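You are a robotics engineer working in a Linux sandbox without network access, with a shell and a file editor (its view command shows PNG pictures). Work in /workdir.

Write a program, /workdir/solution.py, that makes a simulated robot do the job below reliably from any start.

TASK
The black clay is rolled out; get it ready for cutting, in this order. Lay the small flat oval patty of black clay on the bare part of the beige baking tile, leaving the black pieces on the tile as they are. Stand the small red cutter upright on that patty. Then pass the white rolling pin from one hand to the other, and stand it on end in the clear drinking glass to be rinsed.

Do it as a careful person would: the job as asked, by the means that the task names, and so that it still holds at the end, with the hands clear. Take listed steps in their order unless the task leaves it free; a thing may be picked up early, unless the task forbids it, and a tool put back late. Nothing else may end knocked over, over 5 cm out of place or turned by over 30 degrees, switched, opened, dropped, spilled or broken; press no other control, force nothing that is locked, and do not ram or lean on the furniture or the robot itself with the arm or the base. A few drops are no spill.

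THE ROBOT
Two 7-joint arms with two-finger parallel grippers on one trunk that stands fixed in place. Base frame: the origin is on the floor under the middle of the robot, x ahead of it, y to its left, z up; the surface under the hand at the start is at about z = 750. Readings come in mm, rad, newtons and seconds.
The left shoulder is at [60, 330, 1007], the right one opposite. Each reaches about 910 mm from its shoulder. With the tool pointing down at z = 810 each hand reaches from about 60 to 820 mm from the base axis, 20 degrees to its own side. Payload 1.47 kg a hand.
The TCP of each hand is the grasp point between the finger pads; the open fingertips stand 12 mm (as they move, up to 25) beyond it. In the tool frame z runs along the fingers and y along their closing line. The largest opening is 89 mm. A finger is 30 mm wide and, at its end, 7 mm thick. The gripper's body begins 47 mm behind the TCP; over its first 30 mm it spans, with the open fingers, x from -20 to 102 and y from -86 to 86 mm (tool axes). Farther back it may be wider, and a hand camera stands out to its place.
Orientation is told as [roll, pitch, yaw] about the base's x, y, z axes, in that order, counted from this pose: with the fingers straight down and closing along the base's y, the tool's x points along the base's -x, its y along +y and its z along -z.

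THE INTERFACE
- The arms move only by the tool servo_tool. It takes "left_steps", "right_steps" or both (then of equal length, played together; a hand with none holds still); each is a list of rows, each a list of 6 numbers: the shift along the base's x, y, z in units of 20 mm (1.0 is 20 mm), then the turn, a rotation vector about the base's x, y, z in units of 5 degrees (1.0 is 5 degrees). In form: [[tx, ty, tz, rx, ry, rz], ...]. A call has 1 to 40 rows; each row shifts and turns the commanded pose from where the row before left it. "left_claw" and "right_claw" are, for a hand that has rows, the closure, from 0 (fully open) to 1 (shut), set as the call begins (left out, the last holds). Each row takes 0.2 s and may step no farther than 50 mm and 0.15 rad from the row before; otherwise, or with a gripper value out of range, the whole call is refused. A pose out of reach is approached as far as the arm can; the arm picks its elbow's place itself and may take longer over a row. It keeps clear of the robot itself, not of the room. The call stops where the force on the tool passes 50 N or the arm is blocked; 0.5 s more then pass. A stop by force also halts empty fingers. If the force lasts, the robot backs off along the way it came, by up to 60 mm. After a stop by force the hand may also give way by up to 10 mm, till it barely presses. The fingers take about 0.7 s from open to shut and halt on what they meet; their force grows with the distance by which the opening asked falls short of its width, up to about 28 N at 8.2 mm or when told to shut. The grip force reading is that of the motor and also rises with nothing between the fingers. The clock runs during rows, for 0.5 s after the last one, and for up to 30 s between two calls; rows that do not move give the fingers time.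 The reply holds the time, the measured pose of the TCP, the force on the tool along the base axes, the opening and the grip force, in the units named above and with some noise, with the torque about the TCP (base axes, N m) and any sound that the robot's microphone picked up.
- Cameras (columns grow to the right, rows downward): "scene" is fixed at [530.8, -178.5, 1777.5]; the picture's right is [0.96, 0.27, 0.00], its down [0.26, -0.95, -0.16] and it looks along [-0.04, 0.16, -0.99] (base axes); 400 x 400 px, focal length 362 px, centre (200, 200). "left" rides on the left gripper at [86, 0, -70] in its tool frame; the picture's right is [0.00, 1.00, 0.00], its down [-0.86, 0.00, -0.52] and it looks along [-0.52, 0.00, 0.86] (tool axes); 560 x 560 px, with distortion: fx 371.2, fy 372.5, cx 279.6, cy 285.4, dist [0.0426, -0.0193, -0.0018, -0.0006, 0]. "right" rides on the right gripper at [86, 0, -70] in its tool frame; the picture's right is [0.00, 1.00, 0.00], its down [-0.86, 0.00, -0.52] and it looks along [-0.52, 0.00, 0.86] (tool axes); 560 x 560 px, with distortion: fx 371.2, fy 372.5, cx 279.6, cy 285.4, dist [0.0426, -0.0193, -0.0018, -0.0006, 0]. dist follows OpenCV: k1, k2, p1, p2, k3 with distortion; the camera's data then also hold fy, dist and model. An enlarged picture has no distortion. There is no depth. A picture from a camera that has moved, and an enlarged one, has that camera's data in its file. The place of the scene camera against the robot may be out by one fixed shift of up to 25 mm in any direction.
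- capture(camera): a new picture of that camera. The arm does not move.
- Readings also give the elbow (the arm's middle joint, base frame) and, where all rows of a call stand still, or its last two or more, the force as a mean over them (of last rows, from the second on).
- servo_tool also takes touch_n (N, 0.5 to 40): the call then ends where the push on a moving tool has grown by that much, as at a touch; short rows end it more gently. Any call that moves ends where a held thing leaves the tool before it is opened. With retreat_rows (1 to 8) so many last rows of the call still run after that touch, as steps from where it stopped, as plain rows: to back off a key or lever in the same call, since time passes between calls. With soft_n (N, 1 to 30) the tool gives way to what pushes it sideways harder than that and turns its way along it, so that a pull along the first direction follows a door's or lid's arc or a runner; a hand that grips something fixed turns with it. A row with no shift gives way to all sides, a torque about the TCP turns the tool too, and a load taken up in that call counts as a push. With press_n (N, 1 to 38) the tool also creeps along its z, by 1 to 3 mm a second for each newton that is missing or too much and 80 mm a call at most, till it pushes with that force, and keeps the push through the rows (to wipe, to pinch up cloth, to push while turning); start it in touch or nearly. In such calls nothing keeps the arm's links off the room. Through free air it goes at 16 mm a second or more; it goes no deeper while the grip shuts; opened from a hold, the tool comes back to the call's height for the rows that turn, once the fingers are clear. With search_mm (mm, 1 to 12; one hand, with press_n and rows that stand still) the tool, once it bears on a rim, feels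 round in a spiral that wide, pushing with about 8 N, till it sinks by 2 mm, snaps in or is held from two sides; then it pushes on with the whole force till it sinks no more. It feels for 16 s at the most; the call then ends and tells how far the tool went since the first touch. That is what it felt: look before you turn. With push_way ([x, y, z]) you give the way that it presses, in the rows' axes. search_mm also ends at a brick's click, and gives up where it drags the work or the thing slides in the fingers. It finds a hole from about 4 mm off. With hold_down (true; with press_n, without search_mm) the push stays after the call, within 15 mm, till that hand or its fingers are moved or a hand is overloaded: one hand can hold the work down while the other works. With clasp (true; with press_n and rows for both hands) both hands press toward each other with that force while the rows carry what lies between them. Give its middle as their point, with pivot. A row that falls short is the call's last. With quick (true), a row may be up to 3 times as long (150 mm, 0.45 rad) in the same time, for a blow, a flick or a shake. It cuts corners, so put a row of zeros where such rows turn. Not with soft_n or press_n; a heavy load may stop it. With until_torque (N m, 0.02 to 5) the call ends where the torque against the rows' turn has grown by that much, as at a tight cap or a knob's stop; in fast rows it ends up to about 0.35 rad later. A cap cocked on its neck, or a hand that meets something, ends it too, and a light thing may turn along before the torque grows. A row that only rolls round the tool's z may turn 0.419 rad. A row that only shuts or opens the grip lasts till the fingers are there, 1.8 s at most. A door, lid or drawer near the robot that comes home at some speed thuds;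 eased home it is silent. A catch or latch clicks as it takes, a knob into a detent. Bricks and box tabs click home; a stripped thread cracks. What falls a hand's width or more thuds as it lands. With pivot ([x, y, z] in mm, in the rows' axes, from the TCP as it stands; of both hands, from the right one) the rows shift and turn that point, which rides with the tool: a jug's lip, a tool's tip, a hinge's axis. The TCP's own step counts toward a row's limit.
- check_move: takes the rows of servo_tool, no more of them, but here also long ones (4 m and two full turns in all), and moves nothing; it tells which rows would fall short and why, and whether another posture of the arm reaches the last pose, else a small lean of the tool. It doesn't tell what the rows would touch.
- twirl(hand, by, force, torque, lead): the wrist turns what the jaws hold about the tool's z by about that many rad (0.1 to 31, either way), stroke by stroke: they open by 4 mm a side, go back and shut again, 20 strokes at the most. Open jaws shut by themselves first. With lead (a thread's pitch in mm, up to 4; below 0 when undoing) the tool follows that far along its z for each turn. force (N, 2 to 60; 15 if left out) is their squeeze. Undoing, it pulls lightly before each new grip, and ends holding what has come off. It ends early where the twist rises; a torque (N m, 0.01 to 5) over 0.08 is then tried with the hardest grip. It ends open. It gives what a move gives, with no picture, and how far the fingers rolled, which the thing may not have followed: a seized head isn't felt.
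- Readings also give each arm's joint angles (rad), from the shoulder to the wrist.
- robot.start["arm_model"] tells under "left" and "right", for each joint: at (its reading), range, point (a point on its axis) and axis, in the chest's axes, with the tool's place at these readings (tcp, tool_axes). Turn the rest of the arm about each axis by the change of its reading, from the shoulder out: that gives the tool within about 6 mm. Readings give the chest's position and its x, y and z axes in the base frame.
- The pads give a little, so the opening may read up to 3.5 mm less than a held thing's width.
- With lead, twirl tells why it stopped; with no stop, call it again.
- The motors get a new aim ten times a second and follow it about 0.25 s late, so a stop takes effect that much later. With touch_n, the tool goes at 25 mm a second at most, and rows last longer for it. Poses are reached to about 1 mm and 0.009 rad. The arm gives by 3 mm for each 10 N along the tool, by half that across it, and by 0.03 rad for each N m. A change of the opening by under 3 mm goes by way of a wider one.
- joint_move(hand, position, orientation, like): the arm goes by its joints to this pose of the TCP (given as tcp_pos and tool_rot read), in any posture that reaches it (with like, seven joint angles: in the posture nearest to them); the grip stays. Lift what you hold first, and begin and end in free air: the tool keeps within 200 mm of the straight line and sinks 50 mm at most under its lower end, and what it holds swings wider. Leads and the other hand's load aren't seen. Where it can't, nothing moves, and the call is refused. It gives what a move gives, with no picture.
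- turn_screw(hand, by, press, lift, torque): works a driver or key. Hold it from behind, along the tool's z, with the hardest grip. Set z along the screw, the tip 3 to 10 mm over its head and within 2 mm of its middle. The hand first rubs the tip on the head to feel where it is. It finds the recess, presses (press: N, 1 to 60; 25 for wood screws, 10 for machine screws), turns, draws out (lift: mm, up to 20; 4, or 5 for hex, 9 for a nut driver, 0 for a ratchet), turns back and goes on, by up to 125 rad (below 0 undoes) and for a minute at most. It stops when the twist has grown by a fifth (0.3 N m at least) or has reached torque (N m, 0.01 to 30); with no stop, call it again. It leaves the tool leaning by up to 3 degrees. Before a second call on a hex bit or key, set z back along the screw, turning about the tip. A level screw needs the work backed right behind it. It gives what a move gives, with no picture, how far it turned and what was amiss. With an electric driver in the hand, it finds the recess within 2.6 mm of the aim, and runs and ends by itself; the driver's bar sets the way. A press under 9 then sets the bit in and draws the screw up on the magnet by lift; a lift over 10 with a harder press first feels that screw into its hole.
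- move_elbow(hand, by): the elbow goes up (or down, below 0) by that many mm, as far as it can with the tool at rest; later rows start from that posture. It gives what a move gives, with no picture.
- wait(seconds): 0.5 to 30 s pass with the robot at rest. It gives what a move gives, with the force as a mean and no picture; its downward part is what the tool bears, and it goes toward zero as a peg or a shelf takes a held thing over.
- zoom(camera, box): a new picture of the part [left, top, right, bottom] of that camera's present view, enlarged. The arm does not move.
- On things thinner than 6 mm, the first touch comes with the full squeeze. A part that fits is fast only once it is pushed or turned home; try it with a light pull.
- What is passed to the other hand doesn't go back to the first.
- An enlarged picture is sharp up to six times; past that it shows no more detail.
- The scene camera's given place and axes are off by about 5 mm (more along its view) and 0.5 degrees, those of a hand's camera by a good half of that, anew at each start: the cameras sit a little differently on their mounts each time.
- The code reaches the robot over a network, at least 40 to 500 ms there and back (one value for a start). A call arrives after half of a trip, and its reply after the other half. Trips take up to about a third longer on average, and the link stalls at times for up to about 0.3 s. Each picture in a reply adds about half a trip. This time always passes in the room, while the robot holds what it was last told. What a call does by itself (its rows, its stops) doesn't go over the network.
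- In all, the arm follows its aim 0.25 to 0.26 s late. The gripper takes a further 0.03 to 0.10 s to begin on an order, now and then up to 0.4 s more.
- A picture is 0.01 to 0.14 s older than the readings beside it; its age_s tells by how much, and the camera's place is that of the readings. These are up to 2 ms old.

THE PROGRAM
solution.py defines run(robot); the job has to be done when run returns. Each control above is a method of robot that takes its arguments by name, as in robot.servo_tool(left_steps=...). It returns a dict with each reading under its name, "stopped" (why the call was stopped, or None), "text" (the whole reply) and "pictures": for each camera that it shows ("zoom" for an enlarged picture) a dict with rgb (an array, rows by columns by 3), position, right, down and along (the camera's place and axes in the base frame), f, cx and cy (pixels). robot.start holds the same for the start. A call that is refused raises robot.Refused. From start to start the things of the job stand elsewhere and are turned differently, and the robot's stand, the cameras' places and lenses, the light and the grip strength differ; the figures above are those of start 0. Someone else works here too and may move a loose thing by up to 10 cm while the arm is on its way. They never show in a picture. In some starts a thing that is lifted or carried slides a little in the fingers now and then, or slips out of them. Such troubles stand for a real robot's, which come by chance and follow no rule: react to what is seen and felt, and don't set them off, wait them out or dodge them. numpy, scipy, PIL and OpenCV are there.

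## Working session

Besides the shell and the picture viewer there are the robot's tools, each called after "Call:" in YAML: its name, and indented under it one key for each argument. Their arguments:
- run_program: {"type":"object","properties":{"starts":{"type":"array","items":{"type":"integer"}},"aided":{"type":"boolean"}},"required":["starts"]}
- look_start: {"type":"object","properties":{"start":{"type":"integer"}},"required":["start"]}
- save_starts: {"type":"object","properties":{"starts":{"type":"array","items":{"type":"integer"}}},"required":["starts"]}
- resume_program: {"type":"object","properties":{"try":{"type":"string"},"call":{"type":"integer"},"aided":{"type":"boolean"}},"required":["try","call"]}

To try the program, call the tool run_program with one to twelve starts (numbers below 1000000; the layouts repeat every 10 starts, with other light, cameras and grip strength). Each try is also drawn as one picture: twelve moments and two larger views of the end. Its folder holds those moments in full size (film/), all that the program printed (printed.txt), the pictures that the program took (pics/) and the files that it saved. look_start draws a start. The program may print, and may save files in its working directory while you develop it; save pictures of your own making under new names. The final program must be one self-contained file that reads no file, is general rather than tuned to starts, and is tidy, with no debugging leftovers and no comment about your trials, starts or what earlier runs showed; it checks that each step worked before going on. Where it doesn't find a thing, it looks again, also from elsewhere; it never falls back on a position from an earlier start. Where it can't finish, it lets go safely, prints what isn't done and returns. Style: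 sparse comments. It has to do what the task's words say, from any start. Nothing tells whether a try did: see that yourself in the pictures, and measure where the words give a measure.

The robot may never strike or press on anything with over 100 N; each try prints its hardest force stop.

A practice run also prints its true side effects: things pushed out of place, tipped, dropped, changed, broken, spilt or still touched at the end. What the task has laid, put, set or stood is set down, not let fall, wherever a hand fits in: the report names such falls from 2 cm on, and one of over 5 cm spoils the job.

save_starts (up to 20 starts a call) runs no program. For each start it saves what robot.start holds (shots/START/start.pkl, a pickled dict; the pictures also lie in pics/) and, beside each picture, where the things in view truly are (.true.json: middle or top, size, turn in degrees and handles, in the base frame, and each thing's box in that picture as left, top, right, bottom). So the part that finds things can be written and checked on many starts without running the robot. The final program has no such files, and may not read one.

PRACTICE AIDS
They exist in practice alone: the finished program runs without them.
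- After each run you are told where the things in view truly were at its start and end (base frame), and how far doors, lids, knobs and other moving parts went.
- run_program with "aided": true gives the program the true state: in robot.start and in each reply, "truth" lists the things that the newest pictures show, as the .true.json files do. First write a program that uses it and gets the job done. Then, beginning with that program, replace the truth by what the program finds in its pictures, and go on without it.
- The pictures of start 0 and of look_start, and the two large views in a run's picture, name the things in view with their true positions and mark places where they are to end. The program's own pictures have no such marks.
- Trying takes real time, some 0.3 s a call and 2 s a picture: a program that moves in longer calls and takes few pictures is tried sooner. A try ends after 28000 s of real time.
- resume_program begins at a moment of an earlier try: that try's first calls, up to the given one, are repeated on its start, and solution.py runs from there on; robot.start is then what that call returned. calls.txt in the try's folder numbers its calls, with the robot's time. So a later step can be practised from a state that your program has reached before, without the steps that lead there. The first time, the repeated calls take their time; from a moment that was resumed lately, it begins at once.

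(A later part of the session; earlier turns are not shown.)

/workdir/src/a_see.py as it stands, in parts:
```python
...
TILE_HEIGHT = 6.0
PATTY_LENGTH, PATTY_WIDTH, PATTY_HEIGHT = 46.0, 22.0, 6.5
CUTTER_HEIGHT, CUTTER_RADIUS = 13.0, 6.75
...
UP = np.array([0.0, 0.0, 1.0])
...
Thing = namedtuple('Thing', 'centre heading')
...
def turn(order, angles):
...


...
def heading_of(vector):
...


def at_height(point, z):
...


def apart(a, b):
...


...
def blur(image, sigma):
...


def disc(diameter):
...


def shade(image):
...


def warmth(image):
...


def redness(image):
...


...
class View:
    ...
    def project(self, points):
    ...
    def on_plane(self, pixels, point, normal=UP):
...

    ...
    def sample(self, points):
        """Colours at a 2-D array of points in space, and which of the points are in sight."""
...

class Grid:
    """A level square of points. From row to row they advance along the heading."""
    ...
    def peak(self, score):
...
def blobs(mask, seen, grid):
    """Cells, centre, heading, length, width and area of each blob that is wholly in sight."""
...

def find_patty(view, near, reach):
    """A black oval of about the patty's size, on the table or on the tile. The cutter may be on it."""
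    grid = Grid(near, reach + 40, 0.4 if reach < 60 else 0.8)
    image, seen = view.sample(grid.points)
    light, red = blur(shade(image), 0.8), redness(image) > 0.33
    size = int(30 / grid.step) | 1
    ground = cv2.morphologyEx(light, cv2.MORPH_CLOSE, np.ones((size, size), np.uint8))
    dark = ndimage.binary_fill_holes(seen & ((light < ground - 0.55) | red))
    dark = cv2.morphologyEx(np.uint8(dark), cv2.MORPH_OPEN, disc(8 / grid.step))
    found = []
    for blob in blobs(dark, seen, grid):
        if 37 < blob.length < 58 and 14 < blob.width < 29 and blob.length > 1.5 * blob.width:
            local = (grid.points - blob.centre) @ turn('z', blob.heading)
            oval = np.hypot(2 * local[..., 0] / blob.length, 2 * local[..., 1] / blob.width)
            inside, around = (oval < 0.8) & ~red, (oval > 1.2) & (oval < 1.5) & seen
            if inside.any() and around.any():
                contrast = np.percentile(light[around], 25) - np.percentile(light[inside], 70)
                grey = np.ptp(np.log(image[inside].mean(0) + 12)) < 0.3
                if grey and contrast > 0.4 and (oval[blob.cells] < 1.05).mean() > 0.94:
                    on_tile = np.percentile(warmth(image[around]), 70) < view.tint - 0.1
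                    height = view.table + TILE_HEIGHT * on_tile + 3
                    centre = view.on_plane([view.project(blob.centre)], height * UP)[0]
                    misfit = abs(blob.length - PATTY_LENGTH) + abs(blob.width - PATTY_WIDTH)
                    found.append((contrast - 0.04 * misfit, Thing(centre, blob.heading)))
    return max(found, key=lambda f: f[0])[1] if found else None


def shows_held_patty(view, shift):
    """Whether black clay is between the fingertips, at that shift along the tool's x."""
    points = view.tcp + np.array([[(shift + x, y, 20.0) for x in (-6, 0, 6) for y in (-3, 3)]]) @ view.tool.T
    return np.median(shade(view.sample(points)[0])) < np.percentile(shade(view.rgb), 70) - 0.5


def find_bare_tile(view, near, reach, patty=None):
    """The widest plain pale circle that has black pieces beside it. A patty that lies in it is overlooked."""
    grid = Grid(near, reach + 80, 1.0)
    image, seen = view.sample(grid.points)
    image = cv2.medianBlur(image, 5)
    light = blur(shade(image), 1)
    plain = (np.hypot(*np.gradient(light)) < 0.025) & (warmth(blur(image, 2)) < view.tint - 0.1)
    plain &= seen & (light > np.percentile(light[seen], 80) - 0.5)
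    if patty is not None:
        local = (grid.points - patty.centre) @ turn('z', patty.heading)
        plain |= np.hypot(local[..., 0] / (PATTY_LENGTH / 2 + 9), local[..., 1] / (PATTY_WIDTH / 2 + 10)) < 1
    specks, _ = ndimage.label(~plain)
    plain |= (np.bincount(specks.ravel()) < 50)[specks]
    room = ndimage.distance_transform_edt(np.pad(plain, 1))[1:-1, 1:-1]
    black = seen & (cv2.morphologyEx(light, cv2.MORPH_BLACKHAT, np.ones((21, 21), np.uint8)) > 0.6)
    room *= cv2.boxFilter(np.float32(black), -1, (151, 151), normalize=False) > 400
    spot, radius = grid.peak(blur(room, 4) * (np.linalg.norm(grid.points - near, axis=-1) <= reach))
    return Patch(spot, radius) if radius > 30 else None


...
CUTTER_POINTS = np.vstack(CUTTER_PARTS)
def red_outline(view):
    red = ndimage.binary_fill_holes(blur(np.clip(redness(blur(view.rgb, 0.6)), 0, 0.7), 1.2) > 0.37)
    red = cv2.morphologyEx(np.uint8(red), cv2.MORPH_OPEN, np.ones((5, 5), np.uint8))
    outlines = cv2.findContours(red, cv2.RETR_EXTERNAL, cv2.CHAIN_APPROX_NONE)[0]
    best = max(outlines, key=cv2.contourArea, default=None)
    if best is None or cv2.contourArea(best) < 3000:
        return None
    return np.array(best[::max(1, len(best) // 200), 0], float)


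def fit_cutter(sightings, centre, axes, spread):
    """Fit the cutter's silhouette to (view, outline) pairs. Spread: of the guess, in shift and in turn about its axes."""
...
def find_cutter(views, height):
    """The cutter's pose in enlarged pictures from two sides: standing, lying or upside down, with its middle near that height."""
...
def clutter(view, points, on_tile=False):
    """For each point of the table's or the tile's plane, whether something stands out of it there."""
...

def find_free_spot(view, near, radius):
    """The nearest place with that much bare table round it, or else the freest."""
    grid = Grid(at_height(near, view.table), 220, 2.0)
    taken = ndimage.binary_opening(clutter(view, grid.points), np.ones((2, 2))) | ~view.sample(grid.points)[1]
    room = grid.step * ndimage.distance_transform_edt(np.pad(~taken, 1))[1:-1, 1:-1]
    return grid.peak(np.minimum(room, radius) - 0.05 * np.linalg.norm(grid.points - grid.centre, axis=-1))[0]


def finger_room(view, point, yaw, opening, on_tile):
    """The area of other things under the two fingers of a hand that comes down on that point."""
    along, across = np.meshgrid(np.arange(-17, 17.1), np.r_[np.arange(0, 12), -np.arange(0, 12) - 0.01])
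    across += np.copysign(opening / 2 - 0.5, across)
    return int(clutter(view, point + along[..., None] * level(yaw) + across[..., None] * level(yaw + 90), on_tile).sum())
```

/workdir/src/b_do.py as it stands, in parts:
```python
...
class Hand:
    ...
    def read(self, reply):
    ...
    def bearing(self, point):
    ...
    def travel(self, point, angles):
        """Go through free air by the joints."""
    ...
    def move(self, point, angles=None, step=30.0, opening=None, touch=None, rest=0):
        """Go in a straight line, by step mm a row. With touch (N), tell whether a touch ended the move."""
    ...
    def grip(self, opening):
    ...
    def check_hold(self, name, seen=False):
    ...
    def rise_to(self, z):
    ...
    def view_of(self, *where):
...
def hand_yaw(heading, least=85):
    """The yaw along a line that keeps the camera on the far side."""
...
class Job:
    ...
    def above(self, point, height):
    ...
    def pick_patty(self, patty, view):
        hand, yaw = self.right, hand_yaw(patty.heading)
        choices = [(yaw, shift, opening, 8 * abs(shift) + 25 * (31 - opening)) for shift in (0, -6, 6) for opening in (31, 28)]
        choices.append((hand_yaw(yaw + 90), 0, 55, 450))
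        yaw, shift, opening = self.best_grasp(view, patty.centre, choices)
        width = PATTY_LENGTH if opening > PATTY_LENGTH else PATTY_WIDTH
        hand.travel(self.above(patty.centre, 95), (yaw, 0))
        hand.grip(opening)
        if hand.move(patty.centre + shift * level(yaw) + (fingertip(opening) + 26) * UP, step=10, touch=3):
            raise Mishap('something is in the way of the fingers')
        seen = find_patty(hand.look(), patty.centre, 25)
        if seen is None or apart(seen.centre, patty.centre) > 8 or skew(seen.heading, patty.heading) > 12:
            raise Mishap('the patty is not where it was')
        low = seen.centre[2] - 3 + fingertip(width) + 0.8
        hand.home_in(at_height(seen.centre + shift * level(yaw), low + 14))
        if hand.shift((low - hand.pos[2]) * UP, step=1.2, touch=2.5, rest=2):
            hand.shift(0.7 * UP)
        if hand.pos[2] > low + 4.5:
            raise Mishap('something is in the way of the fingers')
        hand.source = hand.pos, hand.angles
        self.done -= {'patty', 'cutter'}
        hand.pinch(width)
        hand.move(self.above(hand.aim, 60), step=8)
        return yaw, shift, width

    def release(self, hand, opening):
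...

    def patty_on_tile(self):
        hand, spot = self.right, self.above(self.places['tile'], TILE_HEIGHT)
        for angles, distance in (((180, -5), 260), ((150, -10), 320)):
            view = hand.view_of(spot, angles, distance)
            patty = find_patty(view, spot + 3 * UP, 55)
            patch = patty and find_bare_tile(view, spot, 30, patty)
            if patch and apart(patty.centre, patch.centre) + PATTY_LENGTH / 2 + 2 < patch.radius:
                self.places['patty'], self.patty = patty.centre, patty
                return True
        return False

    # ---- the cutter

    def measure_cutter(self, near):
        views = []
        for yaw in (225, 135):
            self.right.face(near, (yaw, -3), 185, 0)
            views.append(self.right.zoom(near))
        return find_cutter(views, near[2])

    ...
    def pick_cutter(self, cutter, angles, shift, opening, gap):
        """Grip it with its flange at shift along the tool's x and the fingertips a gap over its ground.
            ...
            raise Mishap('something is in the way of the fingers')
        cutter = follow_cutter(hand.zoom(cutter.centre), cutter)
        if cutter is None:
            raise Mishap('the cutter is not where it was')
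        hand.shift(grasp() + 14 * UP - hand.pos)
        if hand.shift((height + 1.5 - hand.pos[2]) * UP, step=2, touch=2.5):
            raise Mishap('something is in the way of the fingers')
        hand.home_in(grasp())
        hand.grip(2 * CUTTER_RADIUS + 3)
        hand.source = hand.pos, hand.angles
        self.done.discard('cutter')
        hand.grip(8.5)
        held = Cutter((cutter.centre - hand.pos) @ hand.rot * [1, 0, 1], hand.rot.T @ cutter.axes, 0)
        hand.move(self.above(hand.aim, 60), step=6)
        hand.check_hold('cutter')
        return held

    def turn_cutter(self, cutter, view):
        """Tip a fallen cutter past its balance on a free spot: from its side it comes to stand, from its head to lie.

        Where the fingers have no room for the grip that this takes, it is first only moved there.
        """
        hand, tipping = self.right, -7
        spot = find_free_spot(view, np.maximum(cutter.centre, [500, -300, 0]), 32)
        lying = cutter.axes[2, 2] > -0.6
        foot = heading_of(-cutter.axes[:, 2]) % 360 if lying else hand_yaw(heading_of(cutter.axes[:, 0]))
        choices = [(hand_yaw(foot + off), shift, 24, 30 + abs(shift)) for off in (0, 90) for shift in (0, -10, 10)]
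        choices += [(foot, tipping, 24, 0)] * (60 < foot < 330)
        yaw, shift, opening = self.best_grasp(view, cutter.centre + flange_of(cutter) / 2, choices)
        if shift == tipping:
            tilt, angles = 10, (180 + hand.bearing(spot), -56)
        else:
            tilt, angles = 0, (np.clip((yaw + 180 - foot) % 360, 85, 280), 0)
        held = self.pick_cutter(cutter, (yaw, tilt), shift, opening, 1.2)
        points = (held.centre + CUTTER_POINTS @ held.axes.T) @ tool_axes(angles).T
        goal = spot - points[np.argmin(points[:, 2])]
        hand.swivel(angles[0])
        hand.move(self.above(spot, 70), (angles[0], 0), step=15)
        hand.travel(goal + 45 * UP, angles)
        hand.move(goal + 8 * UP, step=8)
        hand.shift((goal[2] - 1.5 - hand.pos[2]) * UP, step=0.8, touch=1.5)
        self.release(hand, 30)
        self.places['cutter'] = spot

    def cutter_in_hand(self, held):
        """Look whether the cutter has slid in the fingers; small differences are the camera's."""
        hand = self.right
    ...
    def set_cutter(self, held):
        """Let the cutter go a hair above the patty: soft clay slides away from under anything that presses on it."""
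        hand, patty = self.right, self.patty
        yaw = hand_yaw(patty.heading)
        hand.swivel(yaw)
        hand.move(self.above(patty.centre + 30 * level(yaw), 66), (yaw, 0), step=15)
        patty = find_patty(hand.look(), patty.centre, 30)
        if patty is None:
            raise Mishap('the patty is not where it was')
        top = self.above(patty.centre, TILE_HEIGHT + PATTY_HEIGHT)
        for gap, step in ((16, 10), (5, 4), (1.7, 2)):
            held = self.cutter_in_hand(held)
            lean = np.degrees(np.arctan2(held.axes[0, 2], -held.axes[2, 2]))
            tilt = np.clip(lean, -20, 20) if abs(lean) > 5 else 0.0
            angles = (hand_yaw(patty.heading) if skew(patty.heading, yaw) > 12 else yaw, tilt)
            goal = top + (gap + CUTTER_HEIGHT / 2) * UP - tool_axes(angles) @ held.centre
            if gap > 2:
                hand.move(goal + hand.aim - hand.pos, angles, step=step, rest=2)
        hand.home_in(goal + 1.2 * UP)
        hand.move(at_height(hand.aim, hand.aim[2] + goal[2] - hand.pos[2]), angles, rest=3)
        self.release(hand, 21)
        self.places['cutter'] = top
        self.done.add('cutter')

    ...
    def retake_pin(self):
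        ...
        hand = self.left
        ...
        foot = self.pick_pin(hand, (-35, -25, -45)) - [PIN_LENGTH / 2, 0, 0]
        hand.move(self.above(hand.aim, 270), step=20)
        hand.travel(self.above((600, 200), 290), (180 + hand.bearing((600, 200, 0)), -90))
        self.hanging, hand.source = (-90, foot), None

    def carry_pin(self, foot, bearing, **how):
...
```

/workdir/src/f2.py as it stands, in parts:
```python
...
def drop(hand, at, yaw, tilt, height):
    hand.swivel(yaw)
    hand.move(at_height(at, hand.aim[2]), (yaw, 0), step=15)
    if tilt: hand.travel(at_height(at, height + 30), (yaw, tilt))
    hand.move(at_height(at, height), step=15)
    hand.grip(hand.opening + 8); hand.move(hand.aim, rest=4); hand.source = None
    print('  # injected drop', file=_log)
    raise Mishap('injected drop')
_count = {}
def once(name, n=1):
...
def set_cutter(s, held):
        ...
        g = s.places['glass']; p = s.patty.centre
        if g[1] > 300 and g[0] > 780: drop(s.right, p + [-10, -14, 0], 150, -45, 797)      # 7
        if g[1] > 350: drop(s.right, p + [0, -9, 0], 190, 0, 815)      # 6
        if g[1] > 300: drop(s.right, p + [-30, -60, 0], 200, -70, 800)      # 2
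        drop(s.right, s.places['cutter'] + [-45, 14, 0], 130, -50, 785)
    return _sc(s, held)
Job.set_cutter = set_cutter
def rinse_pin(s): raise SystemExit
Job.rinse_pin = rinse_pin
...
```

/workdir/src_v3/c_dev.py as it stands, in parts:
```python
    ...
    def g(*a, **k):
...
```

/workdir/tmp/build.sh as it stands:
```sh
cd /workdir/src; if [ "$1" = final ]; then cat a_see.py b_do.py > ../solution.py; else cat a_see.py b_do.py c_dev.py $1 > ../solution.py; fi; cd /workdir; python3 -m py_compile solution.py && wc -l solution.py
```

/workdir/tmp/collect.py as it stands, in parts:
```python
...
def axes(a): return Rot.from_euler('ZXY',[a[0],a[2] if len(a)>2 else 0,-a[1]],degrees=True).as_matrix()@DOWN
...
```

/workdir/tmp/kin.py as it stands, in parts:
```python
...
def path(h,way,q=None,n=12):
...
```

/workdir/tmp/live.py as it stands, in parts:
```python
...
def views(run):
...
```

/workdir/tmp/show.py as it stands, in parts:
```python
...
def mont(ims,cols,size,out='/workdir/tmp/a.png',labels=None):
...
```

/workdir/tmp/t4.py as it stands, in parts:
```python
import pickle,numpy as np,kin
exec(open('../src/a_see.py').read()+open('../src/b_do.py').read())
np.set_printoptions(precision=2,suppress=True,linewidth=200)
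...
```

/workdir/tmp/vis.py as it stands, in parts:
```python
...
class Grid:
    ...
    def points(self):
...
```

```bash
cd /workdir && for s in 37 36; do echo == $s; sed -n '/injected drop/,$p' runs/025_start$s/log.txt | cut -c1-150 | head -38; done; grep -B6 -A3 "blocked" runs/025_start32/log.txt | cut -c1-170
```

```text
== 37
  # injected drop
87 servo r [ 530.1 -160.8  834.8] o21.0 f0.0 e-299 
88 joint r [ 527.7 -147.5  935. ] o21.0 f0.1 e-312 
90 capture right
  * find_patty [ 540.2 -147.   758.8]/-170
  * find_bare_tile [ 534.8 -128.7  755.8]/37
91 joint r [ 525.2 -138.7  993.5] o21.0 f0.2 e-307 
93 capture right
  * find_patty [ 540.1 -147.3  758.8]/-169
  * find_bare_tile [ 534.8 -128.7  755.8]/37
  * next_step 1
94 joint r [ 525.5 -147.7  922. ] o21.0 f0.0 e-311 
96 capture right
  * find_patty [ 540.  -147.2  758.8]/-170
97 joint r [ 532.5 -148.   954.9] o21.0 f0.1 e-309 
99 capture right
  * find_bare_tile [ 534.8 -128.7  755.8]/37
  * best_grasp (190.42, 0, 31)
100 joint r [ 540.2 -146.9  844.8] o21.0 f0.1 e-308 
101 servo r [ 540.1 -147.   845. ] o31.5 f0.0 e-312 
102 servo r [ 539.2 -147.1  809.5] o31.5 f0.0 e-311 
104 capture right
  * find_patty [ 540.3 -147.3  758.8]/-170
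105 servo r [ 540.7 -147.3  796. ] o31.5 f0.1 e-310 
106 servo r [ 540.5 -147.2  793.9] o31.5 f0.1 e-308 stopped in row 4 (right hand): the force on the tool changed by as much as was asked; the 
107 servo r [ 540.5 -147.1  794. ] o31.5 f0.1 e-308 
  ! lay_patty Mishap('something is in the way of the fingers')
108 servo r [ 540.3 -146.7  834.6] o31.5 f0.0 e-312 
109 joint r [ 522.6 -128.9  935.3] o31.5 f0.1 e-309 
111 capture right
  * find_patty [ 540.3 -147.1  758.8]/-169
  * find_bare_tile [ 535.8 -128.7  755.8]/37
112 joint r [ 520.2 -120.   994.2] o31.5 f0.2 e-304 
114 capture right
  * find_patty [ 539.8 -147.3  758.8]/-169
  * find_bare_tile [ 534.8 -128.7  755.8]/37
  * next_step 1
115 joint r [ 524.9 -147.3  921.5] o31.5 f0.0 e-308 
== 36
  # injected drop
83 servo r [ 438.2 -108.7  835. ] o21.1 f0.1 e-299 
84 joint r [ 427.5 -100.8  935.2] o21.1 f0.1 e-302 
86 capture right
  * find_patty None
87 joint r [424.5 -91.5 993.6] o21.1 f0.1 e-296 
89 capture right
  * find_patty None
  * next_step 1
90 joint r [ 424.4 -100.8  921.8] o21.1 f0.0 e-305 
92 capture right
  * find_patty None
93 joint r [ 443.4  -95.8 1000.7] o21.1 f0.1 e-311 
95 capture right
  * find_patty None
96 joint r [ 458.1  -71.3 1059.8] o21.1 f0.1 e-300 
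98 capture right
  * find_patty None
99 joint r [ 427.1   79.2 1020.5] o21.1 f0.1 e-287 
101 capture right
  * find_patty None
102 joint r [ 607.   -99.6 1020.9] o21.1 f0.0 e-303 
104 capture right
  * find_patty None
105 joint r [ 606.7  100.1 1021.2] o21.1 f0.0 e-204 
107 capture right
  * find_patty None
108 joint r [ 426.8 -280.5 1020.6] o21.1 f0.1 e-325 
110 capture right
  * find_patty None
111 joint r [ 388.2 -101.1 1021. ] o21.1 f0.2 e-300 
113 capture right
  * find_patty None
  ! lay_patty Mishap('the patty was not found')
114 joint r [426.8 -99.9 934.6] o21.1 f0.0 e-299 
116 capture right
  * find_patty None
117 joint r [424.5 -91.6 993.8] o21.1 f0.1 e-302 
78 servo r [ 523.9 -238.   809.2] o12.9 f11.5 e-319  cutter[ 524 -242  789] t1
  * pick_cutter C[ 4.2  0.  20.5] t179 e20 m0.00
79 joint r [ 523.7 -238.1  810.2] o12.9 f11.5 e-324  cutter[ 527 -237  790] t1
80 servo r [ 408.8 -210.5  810.9] o12.9 f11.6 e-313  cutter[ 413 -209  790] t1
REFUSED joint_move it found no way there; nothing moved
81 servo r [ 409.3 -210.9  828.8] o12.9 f11.7 e-181  cutter[ 428 -204  823] t63
82 servo r [ 408.7 -211.3  823.9] o12.9 f11.7 e-310 stopped in row 1 (right hand): the arm was blocked (arm near the robot's body); the comman cutter[ 427 -204  818] t63
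83 servo r [ 525.2 -239.5  824.3] o12.9 f11.6 e-348  cutter[ 525 -243  804] t1
84 servo r [ 525.  -239.7  824.3] o12.9 f11.7 e-348  cutter[ 525 -244  804] t1
85 servo r [ 523.8 -239.7  777.1] o12.9 f11.3 e-353 stopped in row 24 (right hand): the force on the tool changed by as much as was asked; the cutter[ 524 -244  757] t0
```

```bash
cd /workdir/tmp && python3 - <<'E'
from live import *
A=views('025_start34'); B=views('025_start37'); C=views('025_start36')
print(list(A)[12:22])
def crop(v,c,h=45): 
    return v.sample(Grid(c,h,0.25,180).points)[0]
v=A[105]
t=v.T['red dot cutter']; print(t)
cs=[A[n] for n in A if 92<n<104 and A[n].name=='zoom']
k=find_cutter(cs,759.4); print(k)
o=red_outline(v); c=v.on_plane([o.mean(0)],k.centre)[0]
f=fit_cutter([(v,o)],c,k.axes,np.array([10,10,0.1,3,3,10])); print(f)
im=v.rgb.copy()
for p in o: cv2.circle(im,tuple(int(x) for x in p),2,(0,255,0),-1)
for p in v.project(f.centre+CUTTER_POINTS@f.axes.T): cv2.circle(im,tuple(int(x) for x in p),1,(0,0,255),-1)
mont([im,crop(B[90],[540,-150,759]),crop(C[86],[440,-105,759]),crop(C[95],[440,-105,759])],4,400)
E
```

```text
[50, 59, 62, 65, 68, 73, 91, 94, 97, 100]
{'name': 'red dot cutter', 'centre': [498.0, -209.0, 757.0], 'size': [18.0, 13.0, 13.0], 'yaw': -26.0, 'tilt': 70, 'foot_top_z': [745.0, 769.0]}
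Cutter(centre=array([ 497.9, -209.1,  757.8]), axes=array([[ 0.6, -0.7,  0.3],
       [ 0.5, -0. , -0.9],
       [ 0.6,  0.7,  0.3]]), misfit=0.1840991755743039)
Cutter(centre=array([ 497.9, -209.4,  757.8]), axes=array([[ 0.8, -0.6,  0.2],
       [ 0.3,  0.1, -1. ],
       [ 0.5,  0.8,  0.2]]), misfit=0.39162931192707834)
```

View /workdir/tmp/a.png

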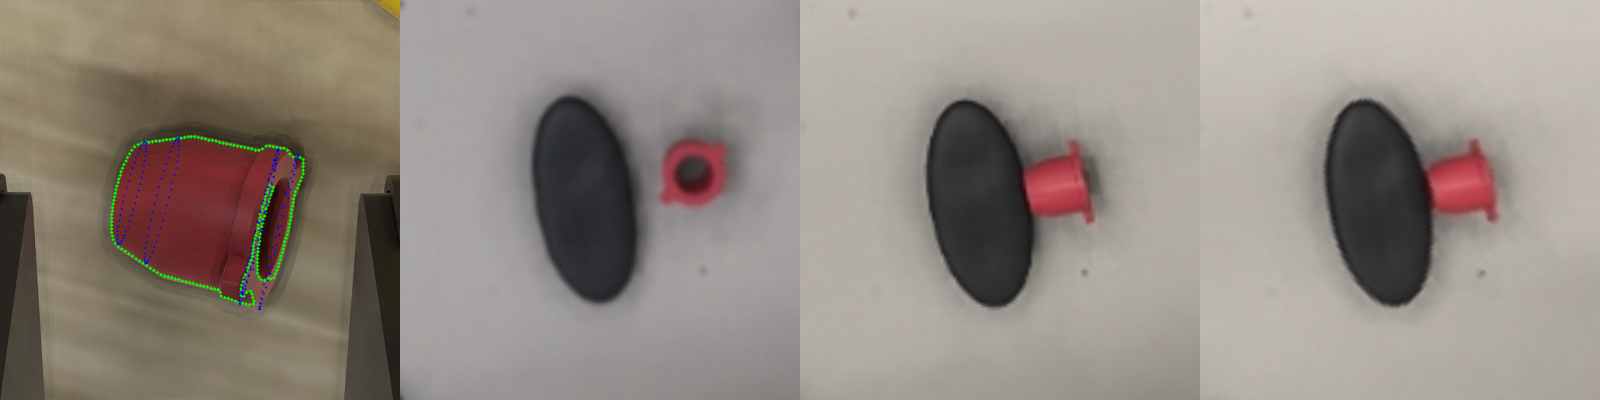

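```bash
cd /workdir && python3 - <<'E'
p='src/a_see.py'; s=open(p).read()
def rep(a,b,n=1):
    global s
    assert s.count(a)==n,(a,s.count(a))
    s=s.replace(a,b)
rep("""    red = ndimage.binary_fill_holes(blur(np.clip(redness(blur(view.rgb, 0.6)), 0, 0.7), 1.2) > 0.37)
    red = cv2.morphologyEx(np.uint8(red), cv2.MORPH_OPEN, np.ones((5, 5), np.uint8))
""","""    red = ndimage.binary_fill_holes(blur(np.clip(redness(blur(view.rgb, 0.6)), 0, 0.7), 1.2) > 0.37)
    red = cv2.morphologyEx(np.uint8(red), cv2.MORPH_OPEN, np.ones((5, 5), np.uint8))
    red = cv2.morphologyEx(red, cv2.MORPH_CLOSE, disc(15))
""")
old=s[s.index("def find_patty"):s.index("def shows_held_patty")]
rep(old,'''def find_patty(view, near, reach):
    """A black oval of about the patty's size, on the table or on the tile. The cutter may be on it or beside it."""
    grid = Grid(near, reach + 40, 0.4 if reach < 60 else 0.8)
    image, seen = view.sample(grid.points)
    light, red = blur(shade(image), 0.8), redness(image) > 0.33
    size = int(30 / grid.step) | 1
    dark = seen & (light < cv2.morphologyEx(light, cv2.MORPH_CLOSE, np.ones((size, size), np.uint8)) - 0.55)
    cutter = ndimage.binary_fill_holes(cv2.dilate(np.uint8(red), disc(2.4 / grid.step)))
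    shapes = [cv2.morphologyEx(np.uint8(ndimage.binary_fill_holes(mask)), cv2.MORPH_OPEN, disc(8 / grid.step))
              for mask in (dark | red, dark & ~cutter)]
    found = []
    for blob in (blob for shape in shapes for blob in blobs(shape, seen, grid)):
        if not (37 < blob.length < 58 and 14 < blob.width < 29 and blob.length > 1.5 * blob.width):
            continue
        local = (grid.points - blob.centre) @ turn('z', blob.heading)
        oval = np.hypot(2 * local[..., 0] / blob.length, 2 * local[..., 1] / blob.width)
        inside, around = (oval < 0.8) & ~cutter, (oval > 1.2) & (oval < 1.5) & seen & ~cutter
        share = (oval[blob.cells] < 1.05).mean()
        if not (inside.any() and around.any() and share > 0.94):
            continue
        contrast = np.percentile(light[around], 25) - np.percentile(light[inside], 70)
        if contrast > 0.4 and np.ptp(np.log(image[inside].mean(0) + 12)) < 0.3:
            on_tile = np.percentile(warmth(image[around]), 70) < view.tint - 0.1
            centre = view.on_plane([view.project(blob.centre)], (view.table + TILE_HEIGHT * on_tile + 3) * UP)[0]
            misfit = abs(blob.length - PATTY_LENGTH) + abs(blob.width - PATTY_WIDTH)
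            found.append((contrast - 0.04 * misfit + 10 * share, Thing(centre, blob.heading)))
    return max(found, key=lambda f: f[0])[1] if found else None


''')
rep('''"""The widest plain pale circle that has black pieces beside it. A patty that lies in it is overlooked."""''',
    '''"""The widest plain pale circle that has black pieces beside it. With a patty, that and the cutter are overlooked."""''')
rep("""(PATTY_WIDTH / 2 + 10)) < 1
""","""(PATTY_WIDTH / 2 + 10)) < 1
        plain |= (cv2.dilate(np.uint8(redness(image) > 0.33), disc(15)) > 0) & (np.linalg.norm(local, axis=-1) < 65)
""")
old=s[s.index("def find_free_spot"):s.index("def finger_room")]
rep(old,'''def find_free_spot(view, near, radius):
    """The nearest place with that much bare table round it, or else the freest. Crumbs only count from close by."""
    grid = Grid(at_height(near, view.table), 220, 1.5)
    taken = clutter(view, grid.points) | ~view.sample(grid.points)[1]
    things, crumbs = (grid.step * ndimage.distance_transform_edt(np.pad(~mask, 1))[1:-1, 1:-1]
                      for mask in (ndimage.binary_opening(taken, np.ones((3, 3))), taken))
    room = np.minimum(np.minimum(things, 3 * crumbs), radius)
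    return grid.peak(room - 0.05 * np.linalg.norm(grid.points - grid.centre, axis=-1))[0]


''')
open(p,'w').write(s)

p='src/b_do.py'; s=open(p).read()
rep("tilt = np.clip(lean, -20, 20) if","tilt = np.clip(-lean, -25, 15) if")
rep("hand, tipping = self.right, -7","hand, tipping = self.right, -4")
rep("np.maximum(cutter.centre, [500, -300, 0]), 32)","np.maximum(cutter.centre, [540, -280, 0]), 32)")
rep("""        choices = [(hand_yaw(foot + off), shift, 24, 30 + abs(shift)) for off in (0, 90) for shift in (0, -10, 10)]
""","""        choices = [(hand_yaw(foot + off), shift, 24, 30 + abs(shift) + off % 90 / 3)
                   for off in range(0, 180, 30) for shift in (0, -10, 10)]
""")
rep("tilt, angles = 10, (180 + hand.bearing(spot), -56)","tilt, angles = 5, (180 + hand.bearing(spot), -62)")
rep("shift, opening, 1.2)","shift, opening, 1.1)")
rep("""        goal = spot - points[np.argmin(points[:, 2])]
""","""        goal = spot - points[np.argmin(points[:, 2])] * [1, 1, 1]
""")
rep(" * [1, 1, 1]\n","\n")
old=s[s.index("    def patty_on_tile"):s.index("    # ---- the cutter")]
rep(old,'''    def patty_on_tile(self):
        hand, spot = self.right, self.above(self.places['tile'], TILE_HEIGHT)
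        for angles, distance in (((180, -5), 260), ((140, -5), 280), ((220, -5), 320)):
            view = hand.view_of(spot, angles, distance)
            patty = find_patty(view, spot + 3 * UP, 55)
            if patty is None:
                continue
            patch = find_bare_tile(view, spot, 30, patty)
            stayed = self.patty is not None and apart(patty.centre, self.patty.centre) < 4
            if stayed or (patch and apart(patty.centre, patch.centre) + PATTY_LENGTH / 2 + 2 < patch.radius):
                self.places['patty'], self.patty = patty.centre, patty
                return True
        return False

''')
rep("""        self.done -= {'patty', 'cutter'}
""","""        self.done -= {'patty', 'cutter'}
        self.patty = None
""")
open(p,'w').write(s)
E
cd tmp && cat > reg.py <<'E'
from live import *
import glob,os,importlib.util
from multiprocessing import Pool
sp=importlib.util.spec_from_file_location('old','/workdir/src_v3/a_see.py'); old=importlib.util.module_from_spec(sp); sp.loader.exec_module(old)
def f(r):
    V=views(r); out=[]; e=[[],[]]; d=[]
    for n,v in V.items():
        t=v.T.get('black clay patty')
        if v.name=='right' and t and t['centre'][2]<765:
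            c=np.array(t['centre'],float)
            if np.abs(v.project(c)-280).max()<200 and np.linalg.norm(c-v.pos)<450:
                for i,F in enumerate((old.find_patty,find_patty)):
                    p=F(v,c,30); e[i].append(apart(p.centre,c) if p else np.nan)
        if v.name=='zoom':
            a,b=old.red_outline(v),red_outline(v)
            if a is not None: d.append(cv2.contourArea(np.float32(b))/cv2.contourArea(np.float32(a)))
    return r,[(int(np.isnan(x).sum()),len(x),round(float(np.nanmax(x)),1)) for x in e],np.round(np.array(d)*100-100)[:14]
if __name__=='__main__':
    R=[os.path.basename(d) for p in ('024','025','021') for d in sorted(glob.glob(f'/workdir/runs/{p}_*'))]
    for x in Pool(2).map(f,R): print(*x)
E
python3 reg.py
```

```text
024_start40 [(1, 14, 1.4), (1, 14, 1.4)] [0. 0. 0. 0. 0. 0. 0. 0. 0. 0.]
024_start41 [(0, 16, 1.3), (0, 16, 1.3)] [-0.  0.  0.  0.  0.  0.  0.  0.  0.  0.]
024_start42 [(0, 14, 1.2), (0, 14, 1.2)] [0. 0. 0. 1. 0. 0. 0. 0. 0. 0.]
024_start43 [(0, 14, 0.8), (0, 14, 0.8)] [ 0.  0.  0.  1.  1.  1.  0.  0.  0. -0.]
024_start44 [(2, 13, 1.0), (2, 13, 1.0)] [ 0.  0.  0.  1.  1.  1.  0.  0.  0. -0.]
024_start45 [(0, 15, 1.5), (0, 15, 1.5)] [0. 0. 0. 0. 0. 0. 0. 0. 0. 0.]
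024_start46 [(2, 13, 1.4), (2, 13, 1.4)] [0. 0. 0. 2. 1. 1. 0. 0. 0. 0.]
024_start47 [(0, 16, 1.2), (0, 16, 1.2)] [0. 0. 0. 2. 2. 2. 0. 0. 0. 0.]
024_start48 [(0, 15, 1.3), (0, 15, 1.3)] [-0.  0.  0.  0.  0.  0.  0.  0.  0.  0.]
024_start49 [(0, 16, 1.2), (0, 16, 1.2)] [0. 0. 0. 1. 1. 1. 0. 0. 0. 0.]
025_start32 [(1, 13, 1.2), (1, 13, 1.2)] [0. 0. 0. 0. 0. 0. 0. 0. 0. 0. 0.]
025_start34 [(4, 20, 1.1), (4, 20, 1.1)] [-0.  0.  0.  0. -0.  2.  0.  0.  0.  0.  0.  0.  0.  0.]
025_start36 [(55, 61, 1.1), (2, 61, 1.4)] [0. 0. 0.]
025_start37 [(0, 42, 1.0), (0, 42, 1.0)] [0. 0. 0.]
021_start34 [(2, 28, 1.2), (2, 28, 1.2)] [0. 0. 0. 0. 0. 0. 0. 0. 0. 0. 0. 0. 0. 0.]
021_start37 [(0, 49, 1.1), (0, 49, 1.1)] [0. 0. 0. 0. 0. 0. 0. 0. 0. 0. 0. 0. 0. 0.]
```

```bash
cd /workdir && sed -i 's/np.clip(-lean, -25, 15)/np.clip(-lean, -15, 15)/' src/b_do.py && python3 - <<'E'
p='/workdir/src/f2.py'; s=open(p).read()
s=s.replace("if g[1] > 300: drop(s.right, p + [-30, -60, 0], 200, -70, 800)      # 2","if g[1] > 300: _count['invert'] = -1; drop(s.right, np.array([560., -310, 0]), 180, -55, 783)")
s=s.replace("def rinse_pin(s)","""_tc = Job.turn_cutter
def turn_cutter(s, cutter, view):
    if _count.get('invert') == -1:
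        _count['invert'] = 0; h = s.right
        yaw = heading_of(cutter.axes[:, 2]) % 360
        s.pick_cutter(cutter, (yaw, 12), -11, 24, 0.8)
        drop(h, np.array([540., -320, 0]), 180, -66, 780)
    return _tc(s, cutter, view)
Job.turn_cutter = turn_cutter
def rinse_pin(s)""")
open(p,'w').write(s)
E
sh tmp/build.sh f2.py
cat > tmp/cl.sh <<'E'
# compact log of the cutter's fate
sed -n '/injected drop/,$p' /workdir/runs/$1/log.txt | awk '/cutter\[/{match($0,/cutter\[[^]]*\] t[0-9]+/); c=substr($0,RSTART+6,RLENGTH-6); split(c,a," t"); if(a[2]!=last){printf "   %s %s %s\n",$1,c,($0~/stopped/?"STOP":""); last=a[2]} next} /^  [!#]|REFUSED|stopped|find_cutter|best_grasp|free_spot|on_patty|follow_cutter None/{print}' | cut -c1-130
E
```

```text
1252 solution.py
```

Call:
run_program:
  starts: [34,37,36,32]
  aided: true

```text
start 34: the program ran to its end; ended at 215 s after 142 calls; force stops 0; side effects: none; picture: runs/026_start34/film.png
truly, at the start (base frame, mm): black clay patty middle [396.0, -207.0, 753.0]; baking tile top [437.0, -95.0, 756.0], turned -90.0 degrees; red dot cutter middle [524.0, -193.0, 756.0], turned -90.0 degrees; rolling pin middle [475.0, -324.0, 764.0], turned -2.0 degrees; rinse glass middle [670.0, 180.0, 796.0], turned -90.0 degrees; oval steel scraper middle [395.0, -251.0, 752.0], turned 8.0 degrees; yellow dot cutter middle [531.0, -216.0, 756.0], turned -105.0 degrees; daisy charm middle [371.0, -79.0, 758.0], turned -90.0 degrees; daisy charm middle [391.0, 27.0, 758.0], turned -90.0 degrees; daisy charm middle [374.0, 24.0, 758.0], turned -90.0 degrees; two-flower charm middle [382.0, -64.0, 758.0], turned -150.0 degrees; daisy charm middle [356.0, 24.0, 758.0], turned -90.0 degrees; two-flower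 charm middle [409.0, 21.0, 758.0], turned -160.0 degrees; daisy charm middle [392.0, 10.0, 758.0], turned -90.0 degrees; daisy charm middle [364.0, -62.0, 758.0], turned -90.0 degrees; daisy charm middle [375.0, 6.0, 758.0], turned -90.0 degrees
truly, at the end (base frame, mm): black clay patty middle [441.0, -100.0, 759.0]; baking tile top [437.0, -95.0, 756.0], turned -90.0 degrees; red dot cutter middle [440.0, -100.0, 770.0], turned 30.0 degrees; rolling pin middle [475.0, -324.0, 764.0], turned -2.0 degrees; rinse glass middle [670.0, 180.0, 796.0], turned -90.0 degrees; baking tile middle [414.0, -61.0, 753.0], turned -90.0 degrees; two-flower charm middle [382.0, -64.0, 758.0], turned -150.0 degrees; plain black clay disc middle [442.0, -30.0, 758.0]; plain black clay disc middle [456.0, -31.0, 758.0]; daisy charm middle [371.0, -79.0, 758.0], turned -90.0 degrees; plain black clay disc middle [470.0, -34.0, 758.0]; two-flower charm middle [390.0, -48.0, 758.0], turned -60.0 degrees; plain black clay disc middle [427.0, -28.0, 758.0]; plain black clay disc middle [484.0, -34.0, 758.0]; two-flower charm middle [401.0, -31.0, 758.0], turned -100.0 degrees; daisy charm middle [364.0, -62.0, 758.0], turned -90.0 degrees
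truly, parts that move: clay scale tare button slides from 0 (shut) to 2 (open) mm: -0 at the start, -0 to -0 on the way, -0 at the end; UV lamp start key slides from 0 (shut) to 2 (open) mm: -0 at the start, -0 to -0 on the way, -0 at the end
Trouble: injected drop
reached the pin

start 37: the program ran to its end; ended at 184 s after 137 calls; force stops 0; side effects: none; picture: runs/026_start37/film.png
truly, at the start (base frame, mm): black clay patty middle [496.0, -257.0, 753.0]; baking tile top [537.0, -145.0, 756.0], turned -90.0 degrees; red dot cutter middle [624.0, -243.0, 756.0], turned -90.0 degrees; rolling pin middle [580.0, -320.0, 764.0], turned -90.0 degrees; rinse glass middle [808.0, 326.0, 796.0], turned -10.0 degrees; daisy charm middle [456.0, -25.0, 758.0], turned -90.0 degrees; daisy charm middle [441.0, -37.0, 758.0], turned -90.0 degrees; daisy charm middle [474.0, -26.0, 758.0], turned -90.0 degrees; daisy charm middle [457.0, -44.0, 758.0], turned -90.0 degrees; daisy charm middle [491.0, -23.0, 758.0], turned -90.0 degrees; daisy charm middle [442.0, -55.0, 758.0], turned -90.0 degrees; daisy charm middle [475.0, -44.0, 758.0], turned -90.0 degrees; daisy charm middle [458.0, -61.0, 758.0], turned -90.0 degrees; daisy charm middle [492.0, -40.0, 758.0], turned -90.0 degrees; two-flower charm middle [509.0, -29.0, 758.0], turned -160.0 degrees; daisy charm middle [475.0, -61.0, 758.0], turned -90.0 degrees
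truly, at the end (base frame, mm): black clay patty middle [539.0, -148.0, 759.0]; baking tile top [537.0, -145.0, 756.0], turned -90.0 degrees; red dot cutter middle [540.0, -148.0, 769.0], turned 48.0 degrees; rolling pin middle [580.0, -320.0, 764.0], turned -90.0 degrees; rinse glass middle [808.0, 326.0, 796.0], turned -10.0 degrees; baking tile middle [514.0, -111.0, 753.0], turned -90.0 degrees; two-flower charm middle [482.0, -114.0, 758.0], turned -150.0 degrees; plain black clay disc middle [542.0, -80.0, 758.0]; plain black clay disc middle [556.0, -81.0, 758.0]; plain black clay disc middle [570.0, -84.0, 758.0]; two-flower charm middle [490.0, -98.0, 758.0], turned -60.0 degrees; daisy charm middle [471.0, -129.0, 758.0], turned -90.0 degrees; plain black clay disc middle [527.0, -78.0, 758.0]; plain black clay disc middle [584.0, -84.0, 758.0]; two-flower charm middle [501.0, -81.0, 758.0], turned -100.0 degrees; daisy charm middle [464.0, -112.0, 758.0], turned -90.0 degrees
truly, parts that move: clay scale tare button slides from 0 (shut) to 2 (open) mm: -0 at the start, -0 to -0 on the way, -0 at the end
Trouble: injected drop
reached the pin

start 36: the program ran to its end; ended at 185 s after 141 calls; force stops 0; side effects: none; picture: runs/026_start36/film.png
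truly, at the start (base frame, mm): black clay patty middle [396.0, -207.0, 753.0]; baking tile top [437.0, -95.0, 756.0], turned -90.0 degrees; red dot cutter middle [524.0, -193.0, 756.0], turned -90.0 degrees; rolling pin middle [430.0, -307.0, 764.0], turned -5.0 degrees; rinse glass middle [704.0, 373.0, 796.0], turned 178.0 degrees; oval steel scraper middle [395.0, -251.0, 752.0], turned 8.0 degrees; daisy charm middle [391.0, 27.0, 758.0], turned -90.0 degrees; daisy charm middle [374.0, 24.0, 758.0], turned -90.0 degrees; daisy charm middle [356.0, 24.0, 758.0], turned -90.0 degrees; two-flower charm middle [409.0, 21.0, 758.0], turned -160.0 degrees; daisy charm middle [392.0, 10.0, 758.0], turned -90.0 degrees; daisy charm middle [375.0, 6.0, 758.0], turned -90.0 degrees; daisy charm middle [341.0, 13.0, 758.0], turned -90.0 degrees; daisy charm middle [357.0, 6.0, 758.0], turned -90.0 degrees; two-flower charm middle [411.0, 2.0, 758.0], turned -80.0 degrees; plain black clay disc middle [433.0, 15.0, 758.0]
truly, at the end (base frame, mm): black clay patty middle [440.0, -99.0, 759.0]; baking tile top [437.0, -95.0, 756.0], turned -90.0 degrees; red dot cutter middle [437.0, -98.0, 769.0], turned 41.0 degrees; rolling pin middle [430.0, -307.0, 764.0], turned -5.0 degrees; rinse glass middle [704.0, 373.0, 796.0], turned 178.0 degrees; baking tile middle [414.0, -61.0, 753.0], turned -90.0 degrees; two-flower charm middle [382.0, -64.0, 758.0], turned -150.0 degrees; plain black clay disc middle [442.0, -30.0, 758.0]; daisy charm middle [371.0, -79.0, 758.0], turned -90.0 degrees; plain black clay disc middle [456.0, -31.0, 758.0]; two-flower charm middle [390.0, -48.0, 758.0], turned -60.0 degrees; plain black clay disc middle [470.0, -34.0, 758.0]; plain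 black clay disc middle [427.0, -28.0, 758.0]; two-flower charm middle [401.0, -31.0, 758.0], turned -100.0 degrees; plain black clay disc middle [484.0, -34.0, 758.0]; daisy charm middle [364.0, -62.0, 758.0], turned -90.0 degrees
truly, parts that move: clay scale tare button slides from 0 (shut) to 2 (open) mm: -0 at the start, -0 to -0 on the way, -0 at the end; UV lamp start key slides from 0 (shut) to 2 (open) mm: -0 at the start, -0 to -0 on the way, -0 at the end
Trouble: injected drop
reached the pin

start 32: the program ran to its end; ended at 586 s after 351 calls; force stops 1, the hardest at 50 N; side effects: resin brush was pushed out of place; picture: runs/026_start32/film.png
truly, at the start (base frame, mm): black clay patty middle [396.0, -257.0, 753.0]; baking tile top [437.0, -145.0, 756.0], turned -90.0 degrees; red dot cutter middle [524.0, -243.0, 756.0], turned -90.0 degrees; rolling pin middle [480.0, -320.0, 764.0], turned -90.0 degrees; rinse glass middle [707.0, 321.0, 796.0], turned 5.0 degrees; daisy charm middle [391.0, -23.0, 758.0], turned -90.0 degrees; daisy charm middle [374.0, -26.0, 758.0], turned -90.0 degrees; two-flower charm middle [409.0, -29.0, 758.0], turned -160.0 degrees; daisy charm middle [356.0, -26.0, 758.0], turned -90.0 degrees; daisy charm middle [392.0, -40.0, 758.0], turned -90.0 degrees; daisy charm middle [375.0, -44.0, 758.0], turned -90.0 degrees; plain black clay disc middle [433.0, -35.0, 758.0]; two-flower charm middle [411.0, -48.0, 758.0], turned -80.0 degrees; daisy charm middle [357.0, -44.0, 758.0], turned -90.0 degrees; daisy charm middle [341.0, -37.0, 758.0], turned -90.0 degrees; plain black clay disc middle [456.0, -21.0, 758.0]
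truly, at the end (base frame, mm): black clay patty middle [440.0, -151.0, 759.0]; baking tile top [437.0, -145.0, 756.0], turned -90.0 degrees; red dot cutter middle [439.0, -151.0, 769.0], turned -150.0 degrees; rolling pin middle [477.0, -320.0, 764.0], turned -90.0 degrees; rinse glass middle [707.0, 321.0, 796.0], turned 5.0 degrees; baking tile middle [414.0, -111.0, 753.0], turned -90.0 degrees; two-flower charm middle [382.0, -114.0, 758.0], turned -150.0 degrees; plain black clay disc middle [442.0, -80.0, 758.0]; plain black clay disc middle [456.0, -81.0, 758.0]; daisy charm middle [371.0, -129.0, 758.0], turned -90.0 degrees; plain black clay disc middle [470.0, -84.0, 758.0]; two-flower charm middle [390.0, -98.0, 758.0], turned -60.0 degrees; plain black clay disc middle [427.0, -78.0, 758.0]; plain black clay disc middle [484.0, -84.0, 758.0]; two-flower charm middle [401.0, -81.0, 758.0], turned -100.0 degrees; daisy charm middle [364.0, -112.0, 758.0], turned -90.0 degrees
truly, parts that move: clay scale tare button slides from 0 (shut) to 2 (open) mm: -0 at the start, -0 to -0 on the way, -0 at the end; UV lamp start key slides from 0 (shut) to 2 (open) mm: -0 at the start, -0 to -0 on the way, -0 at the end
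Trouble: injected drop
Trouble: stopped (right hand): the force on the tool passed its limit at 50 N (the readings are from after the stop); the commanded pose is now the measured one
Trouble: the cutter is not where it was
reached the pin
```

```bash
cd /workdir && for s in 34 37 36 32; do echo == $s; sh tmp/cl.sh 026_start$s; done; grep -n -B8 -A4 "passed its limit" runs/026_start32/log.txt | cut -c1-170 | head -30
```

```text
== 34
  # injected drop
  * find_cutter C[ 490.8 -194.5  756.9] t1 e115 m0.08
  * best_grasp (114.79, 4, 24)
   128 [ 440 -100  770] t1 
  * find_cutter C[ 439.8 -100.2  770.1] t3 e11 m0.14
  * cutter_on_patty True
== 37
  # injected drop
  * find_cutter C[ 547.  -172.5  762.3] t2 e131 m0.11
  * best_grasp (111.31, -6, 24)
   106 [ 547 -173  762] t1 
  * find_cutter C[ 539.7 -148.1  768.5] t3 e28 m0.19
  * cutter_on_patty True
== 36
  # injected drop
  * find_cutter C[ 444.1 -107.1  768.7] t10 e175 m0.16
  * best_grasp (164.66, 8, 24)
   107 [ 444 -108  769] t8 
   109 [ 444 -107  769] t2 
   127 [437 -98 769] t4 
  * find_cutter C[437.7 -98.4 768.7] t6 e21 m0.17
  * cutter_on_patty True
== 32
  # injected drop
  * find_cutter C[ 572.5 -308.   757.3] t78 e91 m0.20
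   113 [ 573 -308  758] t77 
   115 [ 534 -320  788] t89 
   116 [ 575 -310  757] t71 STOP
   118 [ 573 -308  792] t45 
   121 [ 566 -301  756] t86 
  * find_cutter C[ 566.2 -301.5  755.7] t87 e68 m0.21
  * find_free_spot [ 605.2 -295.   750.1]
  * best_grasp (158.87, 0, 24)
  * find_cutter C[ 605.8 -299.7  756. ] t86 e175 m0.13
  * find_free_spot [ 565.3 -301.   750.1]
  * best_grasp (266.47, -4, 24)
  * follow_cutter None
  ! pick_cutter Mishap('the cutter is not where it was')
  ! turn_cutter Mishap('the cutter is not where it was')
  * find_cutter C[ 618.4 -342.2  755.9] t86 e176 m0.13
  * find_free_spot [ 607.9 -295.   750.1]
  * best_grasp (177.90, 0, 24)
   194 [ 618 -342  757] t89 
   201 [ 602 -295  756] t86 
  * find_cutter C[ 601.9 -294.8  755.8] t86 e89 m0.14
  * find_free_spot [ 559.9 -299.5  750.1]
  * best_grasp (180.47, -4, 24)
   227 [ 598 -295  758] t83 
   229 [ 545 -302  798] t78 
   230 [ 552 -300  801] t44 
   232 [ 552 -300  758] t45 STOP
   233 [ 560 -303  756] t86 
  * find_cutter C[ 559.8 -303.1  755.9] t86 e81 m0.12
  * find_free_spot [ 598.8 -295.   750.1]
  * best_grasp (172.60, -4, 24)
258 servo r [ 571.2 -304.7  777.9] o17.6 f2.7 e-326 stopped in row 3 (right hand): the held thing left the tool; the commanded pos
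   259 [ 552 -302  758] t75 
   261 [ 581 -295  797] t70 
   262 [ 587 -296  801] t59 
   265 [ 596 -302  756] t86 
  * find_cutter C[ 595.7 -302.   755.6] t86 e81 m0.12
  * find_free_spot [ 553.7 -298.   750.1]
  * best_grasp (172.11, -4, 24)
   292 [ 545 -298  799] t81 
   293 [ 542 -299  807] t27 
   296 [ 536 -302  756] t0 
  * find_cutter C[ 535.8 -301.8  755.6] t1 e165 m0.09
  * best_grasp (164.79, 4, 24)
  * find_cutter C[ 439.1 -150.9  768.3] t2 e10 m0.18
  * cutter_on_patty True
135-109 servo r [ 581.7 -309.6  778. ] o24.0 f0.0 e-330 
136-110 servo r [ 582.4 -308.8  779.2] o24.0 f0.1 e-330 
137-111 servo r [ 581.8 -309.5  779.2] o24.0 f0.0 e-330 
138-112 servo r [ 581.8 -309.4  779.1] o16.0 f0.0 e-330 
139-113 servo r [ 581.8 -309.4  779.1] o13.3 f12.8 e-330  cutter[ 573 -308  758] t77
140-114 servo r [ 582.5 -308.8  811.2] o13.3 f12.2 e-326  cutter[ 573 -308  790] t77
141-  * pick_cutter C[-5.5 -0.  24.4] t92 e88 m0.00
142-115 servo r [ 538.5 -320.2  810.6] o13.3 f13.1 e-332  cutter[ 534 -320  788] t89
143:116 joint r [ 574.9 -310.6  778.3] o13.3 f12.4 e-320 stopped (right hand): the force on the tool passed its limit at 50 N (the readings are fro cutter[ 575 -310  757]
144-117 servo r [ 575.6 -310.2  809.9] o13.3 f12.9 e-324  cutter[ 576 -310  789] t71
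145-118 servo r [ 582.4 -309.7  810.4] o13.3 f12.2 e-324  cutter[ 573 -308  792] t45
146-119 servo r [ 582.4 -309.3  810.3] o13.3 f12.7 e-321  cutter[ 573 -308  791] t45
147-120 servo r [ 582.8 -309.4  779.4] o13.3 f12.3 e-320  cutter[ 574 -308  760] t45
```

```bash
cd /workdir && python3 - <<'E'
p='src/b_do.py'; s=open(p).read()
def rep(a,b,n=1):
    global s
    assert s.count(a)==n,(a,s.count(a))
    s=s.replace(a,b)
rep("""        hand.move(self.above(spot, 70), (angles[0], 0), step=15)
        hand.travel(goal + 45 * UP, angles)
""","""        hand.move(self.above(spot, 64), (angles[0], 0), step=15)
        hand.move(goal + 36 * UP, angles, step=5)
""")
rep("""        self.release(hand, 30)
        self.places['cutter'] = spot
""","""        self.places['cutter'] = spot
        self.release(hand, 30)
        hand.move(hand.aim, (angles[0], 0))
""")
rep("""        hand.grip(2 * CUTTER_RADIUS + 3)
""","""        hand.grip(np.ptp(CUTTER_POINTS @ cutter.axes.T @ axes[:, 1]) + 2.6)
""")
rep("""        hand.source = None
        hand.rise_to(self.table + 85)

    def recover""","""        hand.source = None
        hand.rise_to(self.table + (85 if abs(hand.angles[1]) < 25 else 160))

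    def recover""")
rep("""        hand.move(self.above(hand.aim, 270), step=20)
        hand.travel(self.above((600, 200), 290), (180 + hand.bearing((600, 200, 0)), -90))
        self.hanging, hand.source = (-90, foot), None
""","""        hand.move(self.above(hand.aim, 290), step=20)
        spot = self.above((620, 220), 290)
        hand.travel(spot, (180 + hand.bearing(spot), 0))
        hand.move(spot, (hand.angles[0], -90))
        hand.check_hold('rolling pin')
        self.hanging, hand.source = (-90, foot), None
""")
open(p,'w').write(s)
p='src/f2.py'; s=open(p).read()
rep("    if tilt: hand.travel(at_height(at, height + 30), (yaw, tilt))\n","    if tilt: hand.move(hand.aim, (yaw, tilt))\n")
rep("drop(s.right, p + [-10, -14, 0], 150, -45, 797)","drop(s.right, p + [-10, -14, 0], 190, -62, 795)")
rep("drop(s.right, p + [0, -9, 0], 190, 0, 815)","drop(s.right, p + [0, -12, 0], 150, -55, 800)")
rep("[-45, 14, 0], 130, -50, 785)","[-35, -14, 0], 150, -62, 783)")
open(p,'w').write(s)
E
sh tmp/build.sh f2.py
```

```text
1256 solution.py
```

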